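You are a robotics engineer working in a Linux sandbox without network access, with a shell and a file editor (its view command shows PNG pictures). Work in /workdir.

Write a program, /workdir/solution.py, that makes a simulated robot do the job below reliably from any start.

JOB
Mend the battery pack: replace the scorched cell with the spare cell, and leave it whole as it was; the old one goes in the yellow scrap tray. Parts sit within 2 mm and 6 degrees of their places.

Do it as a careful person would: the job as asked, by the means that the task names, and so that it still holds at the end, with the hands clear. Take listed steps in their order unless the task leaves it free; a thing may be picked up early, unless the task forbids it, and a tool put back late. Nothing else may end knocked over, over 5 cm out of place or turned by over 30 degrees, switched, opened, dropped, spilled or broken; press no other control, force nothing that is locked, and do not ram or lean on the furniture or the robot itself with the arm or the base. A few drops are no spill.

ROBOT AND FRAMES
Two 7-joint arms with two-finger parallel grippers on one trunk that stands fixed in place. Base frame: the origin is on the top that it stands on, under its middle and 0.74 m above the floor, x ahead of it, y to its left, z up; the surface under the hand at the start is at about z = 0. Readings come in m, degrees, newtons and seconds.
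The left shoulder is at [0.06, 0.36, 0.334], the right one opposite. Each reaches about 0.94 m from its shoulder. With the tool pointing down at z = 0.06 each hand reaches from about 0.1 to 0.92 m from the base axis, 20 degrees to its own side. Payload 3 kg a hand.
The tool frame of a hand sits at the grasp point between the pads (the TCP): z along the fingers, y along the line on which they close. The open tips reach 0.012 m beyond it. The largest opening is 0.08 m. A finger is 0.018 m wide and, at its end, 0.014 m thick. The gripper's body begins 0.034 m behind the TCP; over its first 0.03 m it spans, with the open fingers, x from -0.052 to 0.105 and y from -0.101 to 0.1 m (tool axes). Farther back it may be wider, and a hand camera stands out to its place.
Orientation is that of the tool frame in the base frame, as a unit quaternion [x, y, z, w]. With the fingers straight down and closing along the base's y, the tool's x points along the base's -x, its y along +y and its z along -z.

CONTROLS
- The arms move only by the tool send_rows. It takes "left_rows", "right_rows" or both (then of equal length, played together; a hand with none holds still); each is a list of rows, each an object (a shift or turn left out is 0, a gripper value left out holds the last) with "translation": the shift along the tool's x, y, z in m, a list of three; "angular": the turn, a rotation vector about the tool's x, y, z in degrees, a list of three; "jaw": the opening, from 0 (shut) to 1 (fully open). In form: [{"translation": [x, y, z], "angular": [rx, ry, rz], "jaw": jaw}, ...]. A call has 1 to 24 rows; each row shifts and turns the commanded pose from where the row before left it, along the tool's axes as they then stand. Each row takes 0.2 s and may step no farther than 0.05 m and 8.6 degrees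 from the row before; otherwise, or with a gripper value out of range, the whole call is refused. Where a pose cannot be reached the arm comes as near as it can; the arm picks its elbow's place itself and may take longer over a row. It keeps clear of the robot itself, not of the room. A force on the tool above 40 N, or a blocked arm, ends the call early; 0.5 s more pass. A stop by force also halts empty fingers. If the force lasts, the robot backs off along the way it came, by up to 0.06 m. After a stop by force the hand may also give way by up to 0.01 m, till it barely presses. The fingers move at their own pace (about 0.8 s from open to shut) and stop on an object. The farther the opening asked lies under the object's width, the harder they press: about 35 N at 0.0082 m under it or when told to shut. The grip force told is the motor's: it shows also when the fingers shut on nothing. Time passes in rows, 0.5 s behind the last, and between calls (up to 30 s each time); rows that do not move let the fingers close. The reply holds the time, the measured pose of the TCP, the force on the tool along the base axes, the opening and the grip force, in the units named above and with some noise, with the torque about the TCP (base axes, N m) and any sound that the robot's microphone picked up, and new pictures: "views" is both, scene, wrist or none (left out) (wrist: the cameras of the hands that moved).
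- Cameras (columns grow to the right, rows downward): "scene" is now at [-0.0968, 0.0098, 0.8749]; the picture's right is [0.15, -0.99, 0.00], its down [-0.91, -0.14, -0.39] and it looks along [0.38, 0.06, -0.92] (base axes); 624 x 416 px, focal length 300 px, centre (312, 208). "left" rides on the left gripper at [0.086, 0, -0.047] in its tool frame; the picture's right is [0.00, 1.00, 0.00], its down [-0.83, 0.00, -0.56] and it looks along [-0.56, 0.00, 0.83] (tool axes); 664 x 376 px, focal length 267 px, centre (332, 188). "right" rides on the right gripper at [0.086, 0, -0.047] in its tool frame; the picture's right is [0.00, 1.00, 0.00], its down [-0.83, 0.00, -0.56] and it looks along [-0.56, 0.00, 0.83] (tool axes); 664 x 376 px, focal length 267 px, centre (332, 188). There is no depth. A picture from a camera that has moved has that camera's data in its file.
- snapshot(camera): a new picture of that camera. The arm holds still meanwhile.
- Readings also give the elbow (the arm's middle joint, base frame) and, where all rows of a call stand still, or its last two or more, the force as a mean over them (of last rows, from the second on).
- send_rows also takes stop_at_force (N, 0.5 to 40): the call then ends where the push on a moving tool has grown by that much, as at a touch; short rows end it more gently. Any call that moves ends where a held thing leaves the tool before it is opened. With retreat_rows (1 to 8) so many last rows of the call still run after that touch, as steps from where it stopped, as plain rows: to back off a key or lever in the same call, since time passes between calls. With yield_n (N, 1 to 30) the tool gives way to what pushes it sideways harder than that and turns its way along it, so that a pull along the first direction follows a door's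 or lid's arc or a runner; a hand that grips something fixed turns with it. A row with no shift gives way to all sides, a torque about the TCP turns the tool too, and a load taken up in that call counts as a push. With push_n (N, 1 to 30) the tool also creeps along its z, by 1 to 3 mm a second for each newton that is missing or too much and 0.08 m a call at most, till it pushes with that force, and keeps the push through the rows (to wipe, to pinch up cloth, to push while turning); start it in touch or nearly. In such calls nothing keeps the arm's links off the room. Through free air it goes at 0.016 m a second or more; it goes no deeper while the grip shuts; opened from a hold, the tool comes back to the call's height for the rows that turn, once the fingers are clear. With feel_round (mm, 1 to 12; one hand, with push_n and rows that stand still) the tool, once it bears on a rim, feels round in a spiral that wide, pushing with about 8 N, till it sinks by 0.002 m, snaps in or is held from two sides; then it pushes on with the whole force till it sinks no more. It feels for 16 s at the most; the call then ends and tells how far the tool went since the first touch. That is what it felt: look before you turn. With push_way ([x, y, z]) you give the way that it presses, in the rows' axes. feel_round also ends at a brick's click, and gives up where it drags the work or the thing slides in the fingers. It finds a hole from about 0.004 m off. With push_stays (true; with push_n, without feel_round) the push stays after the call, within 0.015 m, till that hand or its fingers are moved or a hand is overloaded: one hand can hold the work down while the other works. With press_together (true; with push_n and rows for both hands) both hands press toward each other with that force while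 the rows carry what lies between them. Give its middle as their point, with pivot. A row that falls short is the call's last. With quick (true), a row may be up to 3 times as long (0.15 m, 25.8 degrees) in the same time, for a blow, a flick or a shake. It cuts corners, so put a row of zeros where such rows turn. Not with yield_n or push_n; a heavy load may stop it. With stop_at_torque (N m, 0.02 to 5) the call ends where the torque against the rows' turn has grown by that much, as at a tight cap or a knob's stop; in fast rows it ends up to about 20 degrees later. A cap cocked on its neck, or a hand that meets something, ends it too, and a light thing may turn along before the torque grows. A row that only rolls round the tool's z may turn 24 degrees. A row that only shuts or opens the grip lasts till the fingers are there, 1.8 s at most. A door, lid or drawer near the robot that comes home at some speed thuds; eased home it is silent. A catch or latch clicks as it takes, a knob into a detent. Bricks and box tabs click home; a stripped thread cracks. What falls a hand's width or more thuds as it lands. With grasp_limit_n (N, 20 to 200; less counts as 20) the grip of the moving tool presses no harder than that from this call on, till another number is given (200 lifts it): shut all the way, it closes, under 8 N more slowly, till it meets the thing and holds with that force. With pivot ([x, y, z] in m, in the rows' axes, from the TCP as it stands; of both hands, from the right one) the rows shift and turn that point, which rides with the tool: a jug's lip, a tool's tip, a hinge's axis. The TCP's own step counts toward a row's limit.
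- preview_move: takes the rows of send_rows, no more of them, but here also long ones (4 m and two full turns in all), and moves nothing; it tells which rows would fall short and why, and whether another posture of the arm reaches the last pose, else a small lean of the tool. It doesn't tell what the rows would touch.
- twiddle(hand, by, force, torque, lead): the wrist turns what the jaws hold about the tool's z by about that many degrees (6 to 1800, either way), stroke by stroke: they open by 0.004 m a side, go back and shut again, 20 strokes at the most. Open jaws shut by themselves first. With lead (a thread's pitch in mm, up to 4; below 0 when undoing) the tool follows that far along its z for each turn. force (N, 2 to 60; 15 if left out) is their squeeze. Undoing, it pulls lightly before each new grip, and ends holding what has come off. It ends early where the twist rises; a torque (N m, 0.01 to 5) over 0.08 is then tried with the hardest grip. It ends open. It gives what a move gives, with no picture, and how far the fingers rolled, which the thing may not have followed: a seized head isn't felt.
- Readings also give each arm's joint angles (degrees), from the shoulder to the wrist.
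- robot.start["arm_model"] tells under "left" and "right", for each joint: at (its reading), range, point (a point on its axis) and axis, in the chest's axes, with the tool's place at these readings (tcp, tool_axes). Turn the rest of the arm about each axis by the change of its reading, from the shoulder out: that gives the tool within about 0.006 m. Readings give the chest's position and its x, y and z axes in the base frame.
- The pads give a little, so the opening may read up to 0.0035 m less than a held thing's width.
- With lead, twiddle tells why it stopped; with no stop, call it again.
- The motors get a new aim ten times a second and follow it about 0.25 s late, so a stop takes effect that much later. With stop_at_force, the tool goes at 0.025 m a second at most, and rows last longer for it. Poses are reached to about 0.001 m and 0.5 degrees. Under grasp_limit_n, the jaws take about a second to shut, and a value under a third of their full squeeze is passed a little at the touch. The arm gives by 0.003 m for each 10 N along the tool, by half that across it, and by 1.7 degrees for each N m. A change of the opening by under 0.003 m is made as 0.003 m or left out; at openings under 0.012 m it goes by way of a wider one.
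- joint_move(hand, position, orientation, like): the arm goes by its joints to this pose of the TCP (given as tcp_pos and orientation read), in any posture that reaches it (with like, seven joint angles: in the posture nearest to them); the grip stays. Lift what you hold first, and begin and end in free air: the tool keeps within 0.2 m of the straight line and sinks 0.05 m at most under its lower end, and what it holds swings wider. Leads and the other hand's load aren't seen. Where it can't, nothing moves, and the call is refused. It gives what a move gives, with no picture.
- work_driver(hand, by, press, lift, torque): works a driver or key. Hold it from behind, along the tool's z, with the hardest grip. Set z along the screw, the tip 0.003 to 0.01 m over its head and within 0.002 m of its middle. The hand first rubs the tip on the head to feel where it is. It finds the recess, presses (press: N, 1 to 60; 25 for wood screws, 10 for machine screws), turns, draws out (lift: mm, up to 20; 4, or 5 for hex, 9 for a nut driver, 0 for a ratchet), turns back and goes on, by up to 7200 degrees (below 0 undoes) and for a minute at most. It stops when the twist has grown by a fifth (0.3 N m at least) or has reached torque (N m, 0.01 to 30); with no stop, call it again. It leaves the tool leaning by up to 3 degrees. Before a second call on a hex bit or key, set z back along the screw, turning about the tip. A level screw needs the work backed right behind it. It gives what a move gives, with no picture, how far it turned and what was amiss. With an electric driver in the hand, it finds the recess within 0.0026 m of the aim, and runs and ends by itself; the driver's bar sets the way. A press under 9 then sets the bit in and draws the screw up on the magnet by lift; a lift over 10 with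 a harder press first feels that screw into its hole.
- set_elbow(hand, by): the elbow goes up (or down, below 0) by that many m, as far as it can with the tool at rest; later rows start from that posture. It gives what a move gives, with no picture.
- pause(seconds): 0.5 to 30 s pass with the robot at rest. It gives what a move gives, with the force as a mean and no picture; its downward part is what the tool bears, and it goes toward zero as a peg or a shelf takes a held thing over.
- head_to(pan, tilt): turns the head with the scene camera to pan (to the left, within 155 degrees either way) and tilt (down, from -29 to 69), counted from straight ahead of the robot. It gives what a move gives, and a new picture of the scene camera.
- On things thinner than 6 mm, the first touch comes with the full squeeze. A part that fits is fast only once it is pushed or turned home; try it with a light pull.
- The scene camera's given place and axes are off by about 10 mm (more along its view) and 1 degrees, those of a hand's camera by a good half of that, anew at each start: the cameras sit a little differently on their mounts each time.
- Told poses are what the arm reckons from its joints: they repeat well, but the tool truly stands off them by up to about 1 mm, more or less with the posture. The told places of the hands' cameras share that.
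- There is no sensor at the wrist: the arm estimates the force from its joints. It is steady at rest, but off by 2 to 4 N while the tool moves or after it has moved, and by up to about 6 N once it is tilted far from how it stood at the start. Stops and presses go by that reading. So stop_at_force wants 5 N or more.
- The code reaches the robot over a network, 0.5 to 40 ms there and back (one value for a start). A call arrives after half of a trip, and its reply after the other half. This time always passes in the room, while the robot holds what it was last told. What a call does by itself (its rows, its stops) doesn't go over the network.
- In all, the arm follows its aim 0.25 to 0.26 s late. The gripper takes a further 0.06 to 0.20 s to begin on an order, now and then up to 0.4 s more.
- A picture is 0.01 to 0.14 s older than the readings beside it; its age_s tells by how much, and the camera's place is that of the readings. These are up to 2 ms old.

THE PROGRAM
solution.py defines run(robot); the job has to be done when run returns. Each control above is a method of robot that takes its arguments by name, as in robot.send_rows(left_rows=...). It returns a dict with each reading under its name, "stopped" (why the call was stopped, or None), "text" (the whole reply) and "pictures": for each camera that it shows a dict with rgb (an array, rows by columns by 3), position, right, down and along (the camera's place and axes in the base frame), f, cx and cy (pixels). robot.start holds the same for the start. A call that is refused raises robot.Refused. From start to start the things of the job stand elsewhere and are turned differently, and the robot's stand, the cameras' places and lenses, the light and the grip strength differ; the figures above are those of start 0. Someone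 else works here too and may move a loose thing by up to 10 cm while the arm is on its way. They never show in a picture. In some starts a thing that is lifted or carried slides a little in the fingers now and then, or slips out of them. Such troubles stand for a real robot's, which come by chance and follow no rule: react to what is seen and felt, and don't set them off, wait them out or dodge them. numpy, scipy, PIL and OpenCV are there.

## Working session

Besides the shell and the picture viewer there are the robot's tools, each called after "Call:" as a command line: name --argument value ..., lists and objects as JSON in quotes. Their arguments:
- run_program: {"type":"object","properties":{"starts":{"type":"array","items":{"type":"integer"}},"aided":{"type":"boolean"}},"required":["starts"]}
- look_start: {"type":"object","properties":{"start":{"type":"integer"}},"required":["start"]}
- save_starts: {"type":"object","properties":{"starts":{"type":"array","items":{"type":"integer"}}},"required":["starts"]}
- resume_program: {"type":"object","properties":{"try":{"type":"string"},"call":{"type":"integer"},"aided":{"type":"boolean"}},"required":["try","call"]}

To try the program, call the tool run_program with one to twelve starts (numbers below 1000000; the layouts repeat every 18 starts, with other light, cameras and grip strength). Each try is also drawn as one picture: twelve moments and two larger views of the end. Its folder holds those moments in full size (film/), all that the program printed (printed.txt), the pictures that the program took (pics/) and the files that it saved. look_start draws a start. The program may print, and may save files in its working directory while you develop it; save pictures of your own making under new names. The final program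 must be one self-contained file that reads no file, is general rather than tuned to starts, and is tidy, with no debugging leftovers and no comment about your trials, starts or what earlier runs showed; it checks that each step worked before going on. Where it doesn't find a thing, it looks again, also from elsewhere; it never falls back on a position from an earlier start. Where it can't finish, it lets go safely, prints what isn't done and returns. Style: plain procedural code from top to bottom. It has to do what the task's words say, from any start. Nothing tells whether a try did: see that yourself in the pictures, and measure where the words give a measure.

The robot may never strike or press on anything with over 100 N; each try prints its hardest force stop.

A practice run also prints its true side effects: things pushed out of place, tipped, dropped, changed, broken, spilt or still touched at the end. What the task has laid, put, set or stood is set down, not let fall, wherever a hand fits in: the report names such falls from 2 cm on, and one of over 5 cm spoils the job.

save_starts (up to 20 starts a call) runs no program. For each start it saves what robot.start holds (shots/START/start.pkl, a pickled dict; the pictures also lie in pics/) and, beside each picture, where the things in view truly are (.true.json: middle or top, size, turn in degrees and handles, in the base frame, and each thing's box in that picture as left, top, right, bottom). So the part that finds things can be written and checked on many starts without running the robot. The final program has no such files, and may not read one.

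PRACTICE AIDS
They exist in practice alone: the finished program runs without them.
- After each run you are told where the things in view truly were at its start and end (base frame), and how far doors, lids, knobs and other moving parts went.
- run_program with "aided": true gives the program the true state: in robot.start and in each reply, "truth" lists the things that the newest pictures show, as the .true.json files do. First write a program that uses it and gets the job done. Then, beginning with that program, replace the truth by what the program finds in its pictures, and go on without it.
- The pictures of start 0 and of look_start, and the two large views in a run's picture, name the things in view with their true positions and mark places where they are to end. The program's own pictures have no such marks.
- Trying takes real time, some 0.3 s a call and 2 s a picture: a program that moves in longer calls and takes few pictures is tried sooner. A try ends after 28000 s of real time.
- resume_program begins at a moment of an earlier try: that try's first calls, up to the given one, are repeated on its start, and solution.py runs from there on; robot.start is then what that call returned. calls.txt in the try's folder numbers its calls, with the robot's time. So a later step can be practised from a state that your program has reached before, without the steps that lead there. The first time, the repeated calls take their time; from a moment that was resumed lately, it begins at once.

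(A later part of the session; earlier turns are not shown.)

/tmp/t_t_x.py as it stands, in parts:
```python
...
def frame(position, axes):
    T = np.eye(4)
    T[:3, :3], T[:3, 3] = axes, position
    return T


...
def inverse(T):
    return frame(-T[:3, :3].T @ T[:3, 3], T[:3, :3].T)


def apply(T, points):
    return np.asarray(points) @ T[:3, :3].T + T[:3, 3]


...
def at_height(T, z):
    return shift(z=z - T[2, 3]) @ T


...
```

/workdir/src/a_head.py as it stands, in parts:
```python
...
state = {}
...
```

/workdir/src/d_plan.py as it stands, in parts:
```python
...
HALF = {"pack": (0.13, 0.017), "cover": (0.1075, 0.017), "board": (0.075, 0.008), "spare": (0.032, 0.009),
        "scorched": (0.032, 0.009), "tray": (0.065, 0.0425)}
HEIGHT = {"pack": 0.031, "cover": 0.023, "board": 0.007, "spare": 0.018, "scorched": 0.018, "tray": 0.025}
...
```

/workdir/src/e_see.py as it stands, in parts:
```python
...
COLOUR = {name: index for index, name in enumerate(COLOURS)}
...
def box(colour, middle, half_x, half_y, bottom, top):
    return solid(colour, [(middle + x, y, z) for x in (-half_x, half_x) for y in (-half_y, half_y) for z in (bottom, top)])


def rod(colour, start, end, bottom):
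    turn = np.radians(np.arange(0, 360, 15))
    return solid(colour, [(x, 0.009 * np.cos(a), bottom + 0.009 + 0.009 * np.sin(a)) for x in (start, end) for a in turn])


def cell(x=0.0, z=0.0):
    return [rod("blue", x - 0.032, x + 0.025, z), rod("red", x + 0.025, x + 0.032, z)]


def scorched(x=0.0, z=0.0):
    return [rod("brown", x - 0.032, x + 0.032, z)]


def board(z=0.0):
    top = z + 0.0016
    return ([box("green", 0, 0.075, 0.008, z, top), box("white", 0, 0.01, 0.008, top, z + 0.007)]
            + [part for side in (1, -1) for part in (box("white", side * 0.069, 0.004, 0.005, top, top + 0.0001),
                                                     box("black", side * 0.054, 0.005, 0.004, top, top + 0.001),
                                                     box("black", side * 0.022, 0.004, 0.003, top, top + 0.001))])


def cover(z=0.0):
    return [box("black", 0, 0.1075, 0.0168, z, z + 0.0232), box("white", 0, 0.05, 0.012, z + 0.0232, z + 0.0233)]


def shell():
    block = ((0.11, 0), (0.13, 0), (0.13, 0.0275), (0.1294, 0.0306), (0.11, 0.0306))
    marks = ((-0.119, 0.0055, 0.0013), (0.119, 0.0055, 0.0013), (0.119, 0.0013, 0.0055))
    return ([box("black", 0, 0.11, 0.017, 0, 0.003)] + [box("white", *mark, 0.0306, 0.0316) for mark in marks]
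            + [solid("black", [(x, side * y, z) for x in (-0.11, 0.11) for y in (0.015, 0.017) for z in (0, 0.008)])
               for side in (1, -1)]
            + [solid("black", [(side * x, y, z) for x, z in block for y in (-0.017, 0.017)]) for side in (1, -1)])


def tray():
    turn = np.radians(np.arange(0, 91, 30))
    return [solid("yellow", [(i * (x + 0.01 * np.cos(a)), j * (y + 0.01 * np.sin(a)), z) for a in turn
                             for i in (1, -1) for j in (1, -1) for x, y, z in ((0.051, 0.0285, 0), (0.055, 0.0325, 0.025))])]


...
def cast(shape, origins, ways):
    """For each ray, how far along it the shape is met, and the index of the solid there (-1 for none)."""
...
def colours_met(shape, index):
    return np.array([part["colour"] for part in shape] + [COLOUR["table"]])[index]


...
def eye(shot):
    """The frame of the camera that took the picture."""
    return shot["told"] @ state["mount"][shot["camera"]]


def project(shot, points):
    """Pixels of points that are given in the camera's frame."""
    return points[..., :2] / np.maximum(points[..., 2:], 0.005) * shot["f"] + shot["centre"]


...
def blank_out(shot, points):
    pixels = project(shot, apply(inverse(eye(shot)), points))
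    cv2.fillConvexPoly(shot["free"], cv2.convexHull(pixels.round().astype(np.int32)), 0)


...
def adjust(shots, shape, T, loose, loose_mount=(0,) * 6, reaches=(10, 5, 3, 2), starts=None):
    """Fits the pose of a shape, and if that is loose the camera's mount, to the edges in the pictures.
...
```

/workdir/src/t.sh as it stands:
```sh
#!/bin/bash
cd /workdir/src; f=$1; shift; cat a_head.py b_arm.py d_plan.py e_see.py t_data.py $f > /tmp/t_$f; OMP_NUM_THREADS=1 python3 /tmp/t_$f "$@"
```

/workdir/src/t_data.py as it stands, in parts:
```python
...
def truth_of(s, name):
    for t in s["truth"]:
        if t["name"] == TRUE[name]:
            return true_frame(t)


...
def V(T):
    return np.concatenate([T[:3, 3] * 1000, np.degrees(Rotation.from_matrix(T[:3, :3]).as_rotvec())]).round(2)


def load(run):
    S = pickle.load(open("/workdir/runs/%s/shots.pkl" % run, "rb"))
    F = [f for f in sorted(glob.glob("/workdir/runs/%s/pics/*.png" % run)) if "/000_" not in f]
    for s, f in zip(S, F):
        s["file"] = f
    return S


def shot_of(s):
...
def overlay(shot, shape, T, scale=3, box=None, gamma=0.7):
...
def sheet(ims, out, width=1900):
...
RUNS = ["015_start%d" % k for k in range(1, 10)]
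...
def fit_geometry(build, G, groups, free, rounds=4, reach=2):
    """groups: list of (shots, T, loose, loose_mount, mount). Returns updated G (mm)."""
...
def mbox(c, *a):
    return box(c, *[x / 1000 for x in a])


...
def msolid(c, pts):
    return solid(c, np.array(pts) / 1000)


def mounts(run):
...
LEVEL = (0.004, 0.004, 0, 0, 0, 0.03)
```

View /workdir/v/a1.png

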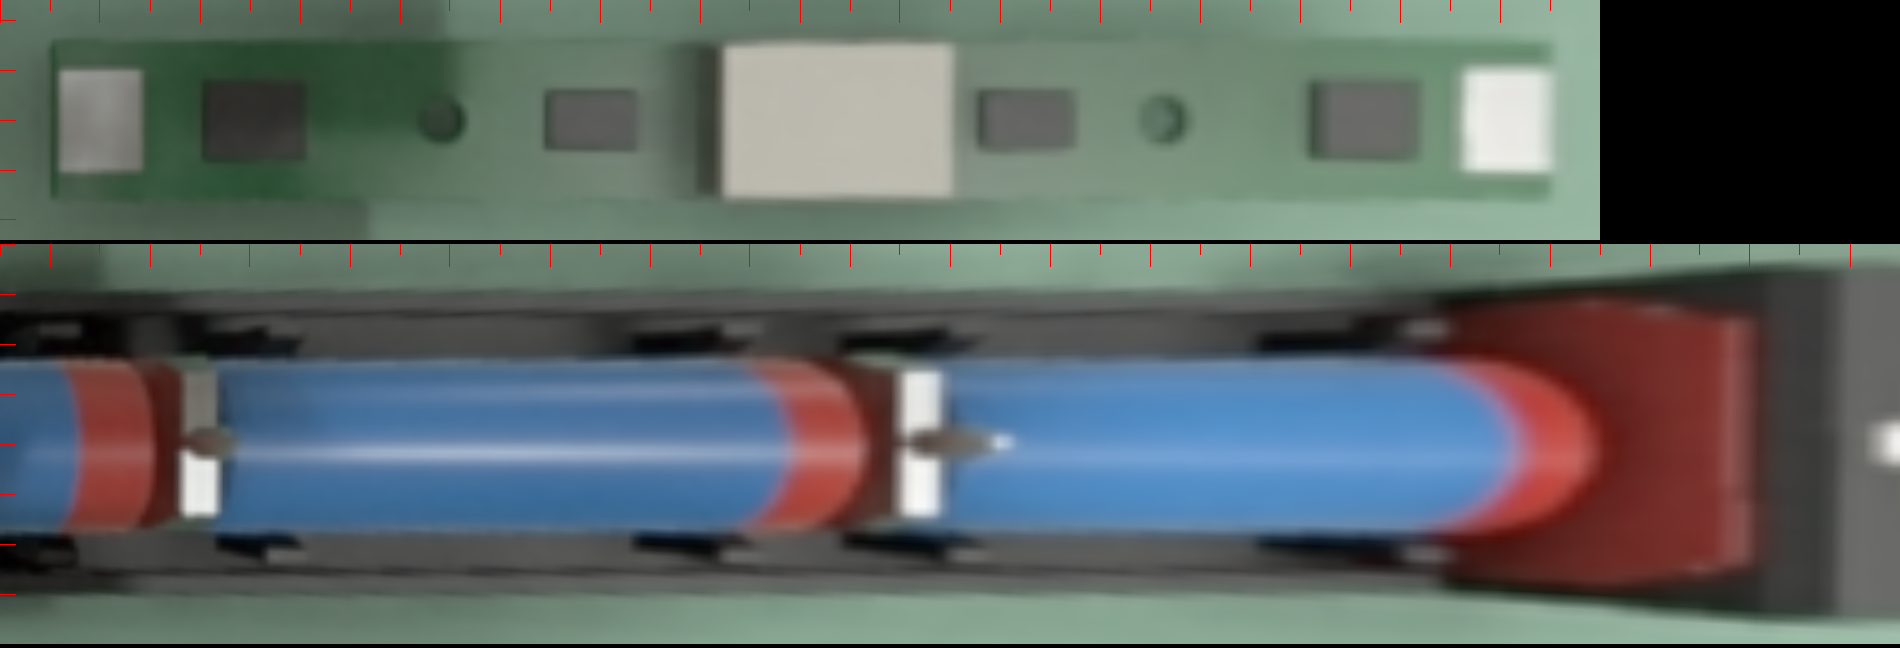

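```bash
cd /workdir/src; cat > t_x.py <<'E'
def mrod(c, a, b, r, z):
    turn = np.radians(np.arange(0, 360, 15))
    return msolid(c, [(x, r * np.cos(t), z + r * np.sin(t)) for x in (a, b) for t in turn])
def mcell(g, x, z):
    return [mrod("blue", x + g.c0, x + g.c1, g.r, z), mrod("red", x + g.c1, x + g.c2, g.r2, z)]
def mboard(g, z):
    t = z + g.t
    return [mbox("green", 0, g.bl, g.bw, z, t), mbox("white", 0, g.wx, g.wy, t, z + g.wh)] + [p for s in (1, -1) for p in (
        mbox("white", s * g.p, g.px, g.py, t, t + 0.1), mbox("black", s * g.a, g.ax, g.ay, t, t + g.h), mbox("black", s * g.b, g.bx, g.by, t, t + g.h))]
G = dict(t=1.6, bl=75, bw=8, wx=11, wy=7.5, wh=7, p=70, px=4, py=5, a=55, ax=5, ay=4, b=21.5, bx=4.5, by=3, h=1.0,
         c0=-32, c1=24.5, c2=32, r=9, r2=9, cz=12, fl=3, ww=17, wh2=8, dx=2, dy=7.5, dz=21, dY=12, dZ=14, px0=108, pY=12, pZ=24, bz=21)
def groups_for(name, test, loose=LEVEL, z=0):
    out = []
    for r in RUNS:
        mounts(r)
        for s in load(r):
            if test(s) and truth_of(s, name) is not None:
                sh = shot_of(s)
                for h, n in s["held"].items():
                    if n != name and truth_of(s, n) is not None:
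                        blank_out(sh, apply(truth_of(s, n), [(x * (HALF[n][0] + 0.003), y * (HALF[n][1] + 0.002), zz) for x in (1, -1) for y in (1, -1) for zz in (-0.002, HEIGHT[n] + 0.002)]))
                out.append([[sh], at_height(truth_of(s, name), z) if z is not None else truth_of(s, name), loose, (0,) * 6, state["mount"][s["camera"]]])
    print(len(out), "pictures")
    return out
O = lambda G: type("g", (), G)
if sys.argv[1] == "board":
    gr = groups_for("board", lambda s: s["tag"] in ("above board", "check spare", "above scorched") and "board" not in s["inside"])
    gr += groups_for("board", lambda s: s["tag"] == "carry board", (0.002, 0.002, 0.002, 0.02, 0.03, 0.02), None)
    G = fit_geometry(lambda G: mboard(O(G), 0), G, gr, "t bl bw wx wy wh p px py a ax ay b bx by h".split(), 3, 3)
    gr = groups_for("spare", lambda s: s["tag"] in ("above spare", "calibrate") and "spare" not in s["inside"] and np.linalg.norm(s["tool"][s["camera"]][:2, 3] - (truth_of(s, "spare") if truth_of(s, "spare") is not None else np.eye(4) * 0)[:2, 3]) < 0.1)
    gr += groups_for("spare", lambda s: s["tag"] == "carry spare", (0.002, 0.002, 0.002, 0.0, 0.03, 0.02), None)
    G = fit_geometry(lambda G: mcell(O(G), 0, 9), G, gr, "c0 c1 c2 r r2".split(), 3, 3)
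else:
    def build(G):
        g = O(G)
        sh = shell()
        return (sh[1:4] + sh[6:] + [mbox("black", 0, 110, 17, 0, g.fl)] + [msolid("black", [(x, s * y, z) for x in (-110, 110) for y in (15, g.ww) for z in (0, g.wh2)]) for s in (1, -1)]
            + sum((mcell(g, x, g.cz) for x in (-72, 0, 72)), [])
            + [msolid("white", [(s * 36 + x, j * y, z) for x in (-g.dx, g.dx) for j in (1, -1) for y, z in ((g.dY, 3), (g.dY, g.dZ), (g.dy, g.dz))]) for s in (1, -1)])
    gr = groups_for("pack", lambda s: s["tag"] in ("check spare", "above board", "carry board") and "spare" in s["inside"])
    G = fit_geometry(build, G, gr, "c1 c2 r cz ww wh2 dx dy dz".split(), 3, 3)
    ims = []
    for g in gr[:3]:
        state["mount"][g[0][0]["camera"]] = g[4]
        ims.append(overlay(g[0][0], build(G), g[1]))
    sheet(ims, "/workdir/v/a1.png")
E
(./t.sh t_x.py board > /tmp/o1 2>&1 &) ; sleep 1; ./t.sh t_x.py pack; sleep 15;  cat /tmp/o1
```

```text
18 pictures
0 rms 0.404 q 0.61 {'c1': 24.41, 'c2': 31.82, 'r': 9.01, 'cz': 12.04, 'ww': 17.01, 'wh2': 7.99, 'dx': 1.98, 'dy': 7.17, 'dz': 21.21}
1 rms 0.402 q 0.62 {'c1': 24.34, 'c2': 31.7, 'r': 9.03, 'cz': 12.04, 'ww': 17.01, 'wh2': 7.96, 'dx': 1.94, 'dy': 6.99, 'dz': 21.34}
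2 rms 0.402 q 0.62 {'c1': 24.27, 'c2': 31.61, 'r': 9.04, 'cz': 12.05, 'ww': 17.01, 'wh2': 7.95, 'dx': 1.89, 'dy': 6.92, 'dz': 21.39}
sd {'c1': 0.08, 'c2': 0.12, 'r': 0.02, 'cz': 0.05, 'ww': 0.04, 'wh2': 0.09, 'dx': 0.11, 'dy': 0.17, 'dz': 0.14} bias [0. 0. 0. 0. 0. 0. 0. 0. 0. 0. 0. 0. 0. 0. 0. 0. 0. 0.]
20 pictures
20 pictures
0 rms 0.346 q 0.71 {'t': 1.75, 'bl': 75.05, 'bw': 7.99, 'wx': 10.81, 'wy': 7.31, 'wh': 7.12, 'p': 70.11, 'px': 4.0, 'py': 5.0, 'a': 55.03, 'ax': 5.01, 'ay': 4.04, 'b': 21.54, 'bx': 4.43, 'by': 3.0, 'h': 1.2}
1 rms 0.282 q 0.74 {'t': 1.77, 'bl': 75.09, 'bw': 7.99, 'wx': 10.72, 'wy': 7.22, 'wh': 7.18, 'p': 70.16, 'px': 4.0, 'py': 5.01, 'a': 55.05, 'ax': 5.01, 'ay': 4.06, 'b': 21.54, 'bx': 4.4, 'by': 3.0, 'h': 1.28}
2 rms 0.274 q 0.74 {'t': 1.77, 'bl': 75.1, 'bw': 7.99, 'wx': 10.69, 'wy': 7.19, 'wh': 7.2, 'p': 70.17, 'px': 4.0, 'py': 5.01, 'a': 55.05, 'ax': 5.02, 'ay': 4.07, 'b': 21.54, 'bx': 4.39, 'by': 3.01, 'h': 1.3}
sd {'t': 0.08, 'bl': 0.07, 'bw': 0.02, 'wx': 0.06, 'wy': 0.05, 'wh': 0.09, 'p': 0.06, 'px': 0.01, 'py': 0.02, 'a': 0.05, 'ax': 0.02, 'ay': 0.02, 'b': 0.04, 'bx': 0.04, 'by': 0.02, 'h': 0.05} bias [0. 0. 0. 0. 0. 0. 0. 0. 0. 0. 0. 0. 0. 0. 0. 0. 0. 0.]
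8 pictures
12 pictures
0 rms 0.386 q 0.58 {'c0': -32.97, 'c1': 24.1, 'c2': 31.4, 'r': 8.78, 'r2': 8.88}
1 rms 0.385 q 0.63 {'c0': -33.84, 'c1': 23.58, 'c2': 30.71, 'r': 8.6, 'r2': 8.84}
2 rms 0.379 q 0.67 {'c0': -34.52, 'c1': 23.14, 'c2': 30.15, 'r': 8.47, 'r2': 8.81}
sd {'c0': 0.57, 'c1': 0.56, 'c2': 0.58, 'r': 0.04, 'r2': 0.07} bias [0. 0. 0. 0. 0. 0. 0. 0. 0. 0. 0. 0. 0. 0. 0. 0. 0. 0.]
```

View /workdir/v/a1.png

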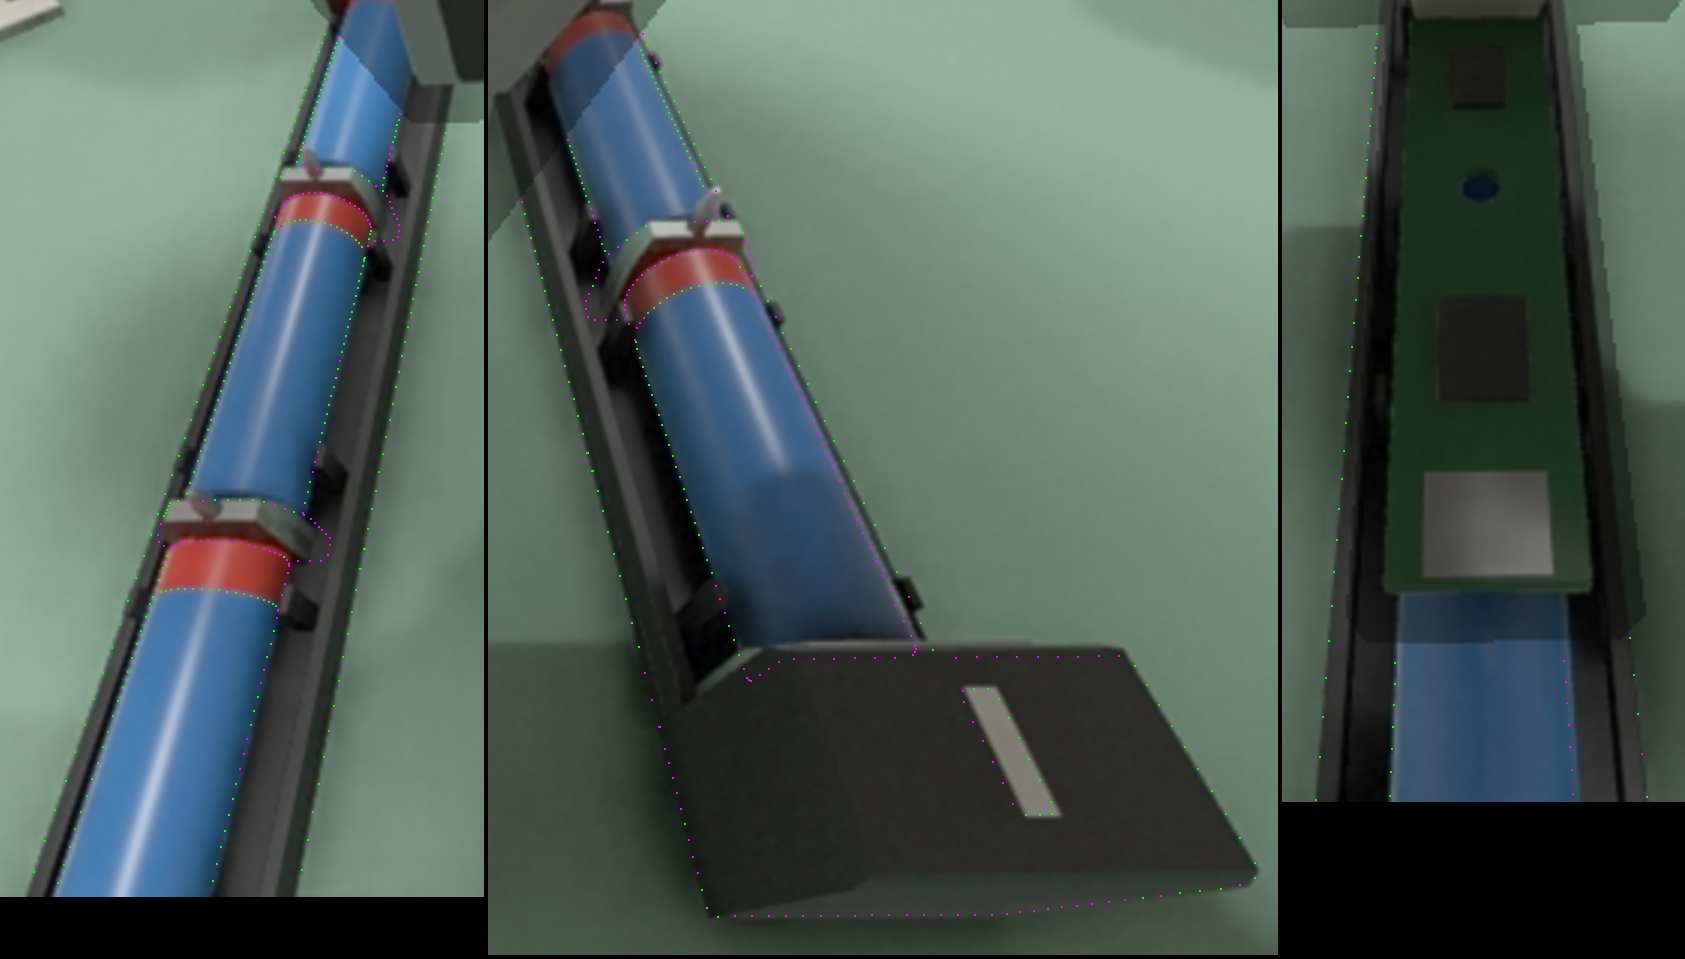

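```bash
cd /workdir/src; python3 - <<'E'
s=open('e_see.py').read()
a=s.index("def cell("); b=s.index("def cover(")
s=s[:a]+'''def cell(x=0.0, z=0.0):
    return [rod("blue", x - 0.032, x + 0.0244, z), rod("red", x + 0.0244, x + 0.0318, z)]


def scorched(x=0.0, z=0.0):
    return [rod("brown", x - 0.032, x + 0.0318, z)]


def board(z=0.0):
    top = z + 0.0017
    parts = (("white", 0.0701, 0.004, 0.005, 0.0001), ("black", 0.055, 0.005, 0.004, 0.0013), ("black", 0.0215, 0.0044, 0.003, 0.0013))
    return ([box("green", 0, 0.075, 0.008, z, top), box("white", 0, 0.0107, 0.0072, top, z + 0.0072)]
            + [box(colour, side * x, a, b, top, top + c) for colour, x, a, b, c in parts for side in (1, -1)])


'''+s[b:]
s=s.replace("block = ((0.11, 0), (0.13, 0), (0.13, 0.0275), (0.1294, 0.0306), (0.11, 0.0306))","block = ((0.1094, 0), (0.13, 0), (0.13, 0.0275), (0.1294, 0.0306), (0.1094, 0.0306))")
s=s.replace('*mark, 0.0306, 0.0316)','*mark, 0.0312, 0.0314)')
open('e_see.py','w').write(s)
s=open('t_x.py').read()
open('t_data.py','a').write("\n\n"+s[:s.index("if sys.argv[1]")])
E
cat > t_x.py <<'E'
gr = groups_for("spare", lambda s: s["tag"] in ("above spare",) and "spare" not in s["inside"])[:5]
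gr += groups_for("spare", lambda s: s["tag"] == "carry spare", (0.002, 0.0003, 0.002, 0.0, 0.03, 0.01), None)[:10:2]
ims = []
for g in gr:
    state["mount"][g[0][0]["camera"]] = g[4]
    g[0][0]["free"][:] = 1
    T, q = adjust(g[0], cell(), g[1], g[2])
    print(V(inverse(g[1]) @ T), round(q, 2))
    ims.append(overlay(g[0][0], cell(), T, 4))
sheet(ims, "/workdir/v/a1.png", 1750)
E
./t.sh t_x.py
```

```text
8 pictures
12 pictures
[-0.61  0.28  0.    0.    0.   -0.81] 0.5
[ 0.47  0.38  0.    0.    0.   -0.55] 0.72
[ 0.49 -0.76  0.    0.    0.    1.18] 0.48
[-0.04  0.4   0.    0.    0.    0.2 ] 0.57
[ 0.24 -0.24  0.    0.    0.   -0.55] 0.58
[-0.02  0.16  0.38  0.    0.24 -0.  ] 0.73
[-0.67  0.14  0.57  0.    0.26  0.15] 0.6
[ 0.77  0.18  0.85 -0.    0.   -0.06] 0.7
[ 1.62 -0.09 -0.23 -0.    0.39 -0.41] 0.47
[ 2.95 -0.7   0.38  0.   -0.62  0.49] 0.5
```

View /workdir/v/a1.png

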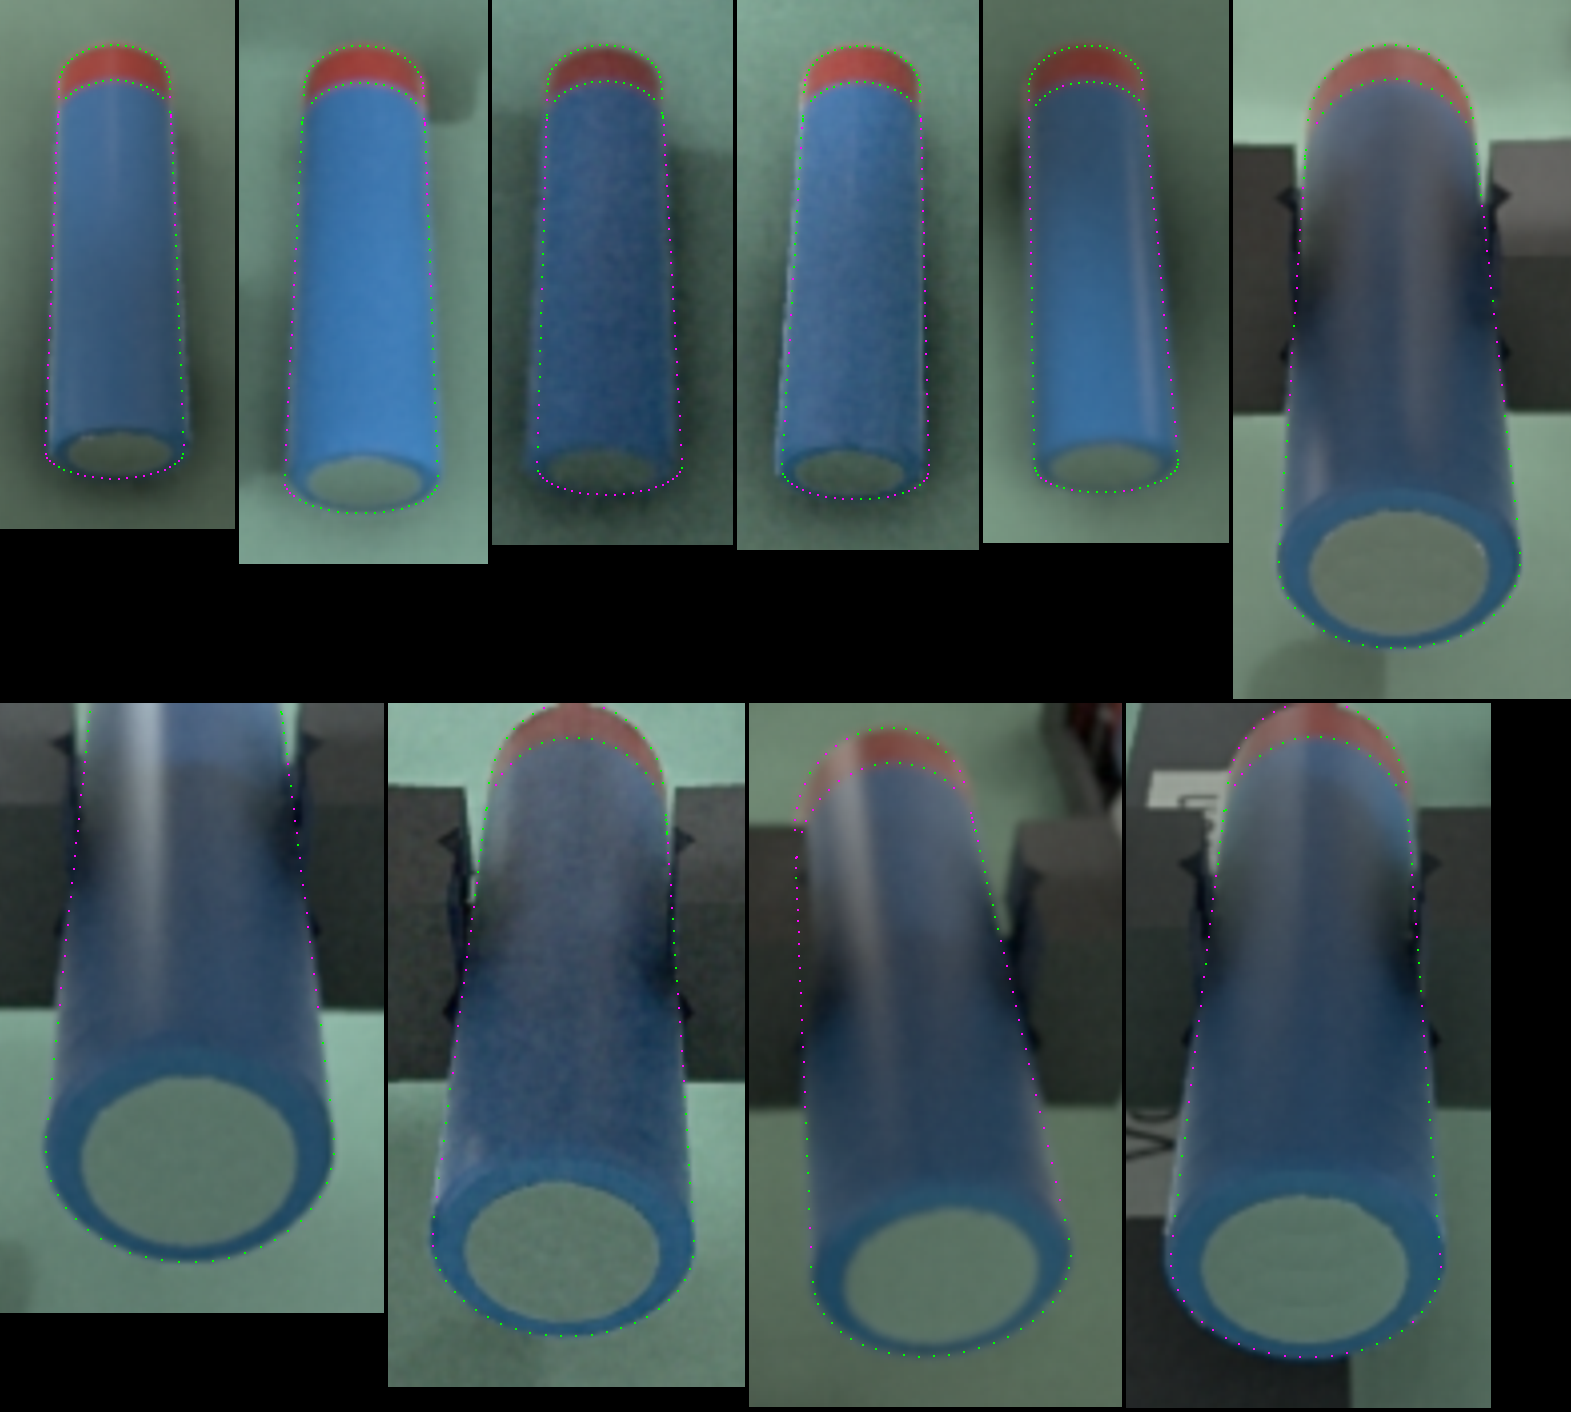

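```bash
cd /workdir/src; cat > t_x.py <<'E'
G.update(r=8.7, r2=8.8, rd=6.8, c0=-31.9, c1=24.4, c2=31.8, tx=55, ty=32.5, bx_=51, by_=28.5, tr=10, th=25)
def mc(g):
    return [mrod("blue", g.c0 + 0.3, g.c1, g.r, 9), mrod("blue", g.c0, g.c0 + 0.3, 9, 9), mrod("table", g.c0 - 0.1, g.c0, g.rd, 9), mrod("red", g.c1, g.c2, g.r2, 9)]
gr = groups_for("spare", lambda s: s["tag"] in ("above spare",) and "spare" not in s["inside"])
gr += groups_for("spare", lambda s: s["tag"] == "carry spare", (0.002, 0.0003, 0.002, 0.0, 0.03, 0.01), None)
G = fit_geometry(lambda G: mc(O(G)), G, gr, "c0 r r2 rd".split(), 3, 3)
def mt(g):
    turn = np.radians(np.arange(0, 91, 30))
    return [msolid("yellow", [(i * (x + g.tr * np.cos(a)), j * (y + g.tr * np.sin(a)), z) for a in turn for i in (1, -1) for j in (1, -1) for x, y, z in ((g.bx_, g.by_, 0), (g.tx, g.ty, g.th))])]
gr = groups_for("tray", lambda s: s["tag"] in ("in tray", "calibrate") and truth_of(s, "tray") is not None and abs(project(dict(f=267, centre=np.array([332, 188])), apply(inverse(frame(s["cam"]["position"], np.transpose([s["cam"][k] for k in ("right", "down", "along")]))), truth_of(s, "tray")[:3, 3])) - [332, 188] ).max() < 160)
G = fit_geometry(lambda G: mt(O(G)), G, gr, "tx ty bx_ by_ tr th".split(), 4, 4)
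stats = {}
for r in RUNS:
    mounts(r)
    for s in load(r):
        if s["camera"] == "scene" or s["tag"] not in ("above board", "above spare", "above cover", "in tray", "above scorched", "check spare"):
            continue
        sh = shot_of(s)
        name = s["tag"].split()[1]
        name = "pack" if name in s["inside"] or s["tag"] == "check spare" else name
        shape = {"board": board(), "spare": cell(), "cover": cover(), "tray": tray(),
                 "pack": shell() + cell(-0.072, 0.003) + cell(0.072, 0.003) + (cell if s["tag"] == "check spare" else scorched)(0, 0.003) + (board(0.021) if "board" in s["inside"] else [])}[name]
        if truth_of(s, name) is None:
            continue
        px = np.dstack(np.meshgrid(np.arange(0, 664, 3.0), np.arange(0, 376, 3.0))).reshape(-1, 2)
        C = inverse(truth_of(s, name)) @ eye(sh)
        _, idx = cast(shape, C[:3, 3], np.column_stack([(px - sh["centre"]) / sh["f"], np.ones(len(px))]) @ C[:3, :3].T)
        col = colours_met(shape, idx).reshape(126, -1)
        for c, i in COLOUR.items():
            m = ndimage.binary_erosion(col == i) & (sh["free"][::3, ::3] > 0)
            if m.sum() > 5:
                t = sh["tint"][::3, ::3][m]
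                stats.setdefault(c, []).append(t[np.random.randint(len(t), size=100)])
for c, v in stats.items():
    v = np.vstack(v); l = v.mean(1); ch = v - l[:, None]; m = np.median(ch, 0); u = m / np.linalg.norm(m)
    print(c, np.median(v, 0).round(2), "light", np.percentile(l, [3, 20, 50, 80, 97]).round(2), "chroma", m.round(2), "dist", np.percentile(np.linalg.norm(ch - m, axis=1), [50, 80, 95]).round(2))
E
./t.sh t_x.py
```

```text
8 pictures
12 pictures
0 rms 0.465 q 0.60 {'c0': -32.35, 'r': 8.62, 'r2': 8.7, 'rd': 6.75}
1 rms 0.448 q 0.67 {'c0': -32.63, 'r': 8.54, 'r2': 8.65, 'rd': 6.72}
2 rms 0.411 q 0.69 {'c0': -32.77, 'r': 8.5, 'r2': 8.62, 'rd': 6.68}
sd {'c0': 0.09, 'r': 0.03, 'r2': 0.05, 'rd': 0.03} bias [0. 0. 0. 0. 0. 0. 0. 0. 0. 0. 0. 0. 0. 0. 0. 0. 0. 0.]
22 pictures
0 rms 0.412 q 0.59 {'tx': 55.39, 'ty': 32.66, 'bx_': 51.58, 'by_': 28.81, 'tr': 9.84, 'th': 24.59}
1 rms 0.417 q 0.59 {'tx': 55.82, 'ty': 32.83, 'bx_': 52.18, 'by_': 29.19, 'tr': 9.63, 'th': 24.21}
2 rms 0.434 q 0.61 {'tx': 56.23, 'ty': 33.0, 'bx_': 52.74, 'by_': 29.58, 'tr': 9.42, 'th': 23.84}
3 rms 0.405 q 0.64 {'tx': 56.54, 'ty': 33.1, 'bx_': 53.06, 'by_': 29.85, 'tr': 9.31, 'th': 23.56}
sd {'tx': 0.21, 'ty': 0.22, 'bx_': 0.28, 'by_': 0.25, 'tr': 0.24, 'th': 0.17} bias [0. 0. 0. 0. 0. 0. 0. 0. 0. 0. 0. 0. 0. 0. 0. 0. 0. 0.]Traceback (most recent call last):
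  File "/tmp/t_t_x.py", line 811, in <module>
    shape = {"board": board(), "spare": cell(), "cover": cover(), "tray": tray(),
            ~~~~~~~~~~~~~~~~~~~~~~~~~~~~~~~~~~~~~~~~~~~~~~~~~~~~~~~~~~~~~~~~~~~~~
             "pack": shell() + cell(-0.072, 0.003) + cell(0.072, 0.003) + (cell if s["tag"] == "check spare" else scorched)(0, 0.003) + (board(0.021) if "board" in s["inside"] else [])}[name]
             ~~~~~~~~~~~~~~~~~~~~~~~~~~~~~~~~~~~~~~~~~~~~~~~~~~~~~~~~~~~~~~~~~~~~~~~~~~~~~~~~~~~~~~~~~~~~~~~~~~~~~~~~~~~~~~~~~~~~~~~~~~~~~~~~~~~~~~~~~~~~~~~~~~~~~~~~~~~~~~~~~~~~~~~~~~~~^^^^^^
KeyError: 'scorched'
```

```bash
cd /workdir/src; python3 - <<'E'
s=open('t_x.py').read()
s=s[s.index("stats = {}"):].replace('name = "pack" if name in s["inside"]','name = "pack" if name in s["inside"] or name == "scorched"')
open('t_x.py','w').write(s)
E
./t.sh t_x.py
```

```text
table [ 0.   -0.01 -0.01] light [-1.04 -0.3  -0.01  0.19  0.51] chroma [ 0. -0. -0.] dist [0.02 0.08 0.2 ]
black [-0.85 -1.13 -0.99] light [-2.36 -1.53 -1.   -0.65 -0.36] chroma [ 0.12 -0.14  0.02] dist [0.03 0.07 0.44]
white [0.37 0.08 0.17] light [-0.72  0.02  0.2   0.49  0.77] chroma [ 0.16 -0.12 -0.03] dist [0.02 0.05 0.07]
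blue [-0.84 -0.48  0.13] light [-0.84 -0.59 -0.39 -0.15  0.31] chroma [-0.41 -0.09  0.5 ] dist [0.11 0.19 0.48]
green [-0.74 -0.57 -0.72] light [-1.22 -0.99 -0.68 -0.31  0.04] chroma [-0.07  0.11 -0.04] dist [0.09 0.14 0.19]
red [ 0.18 -1.12 -1.06] light [-0.98 -0.8  -0.68 -0.51 -0.23] chroma [ 0.85 -0.45 -0.4 ] dist [0.09 0.16 0.3 ]
brown [-0.63 -1.1  -1.16] light [-1.56 -1.19 -0.96 -0.76 -0.3 ] chroma [ 0.34 -0.14 -0.19] dist [0.12 0.24 0.34]
yellow [-0.2  -0.69 -1.43] light [-1.41 -1.12 -0.82 -0.41 -0.1 ] chroma [ 0.58  0.09 -0.66] dist [0.18 0.43 0.57]
```

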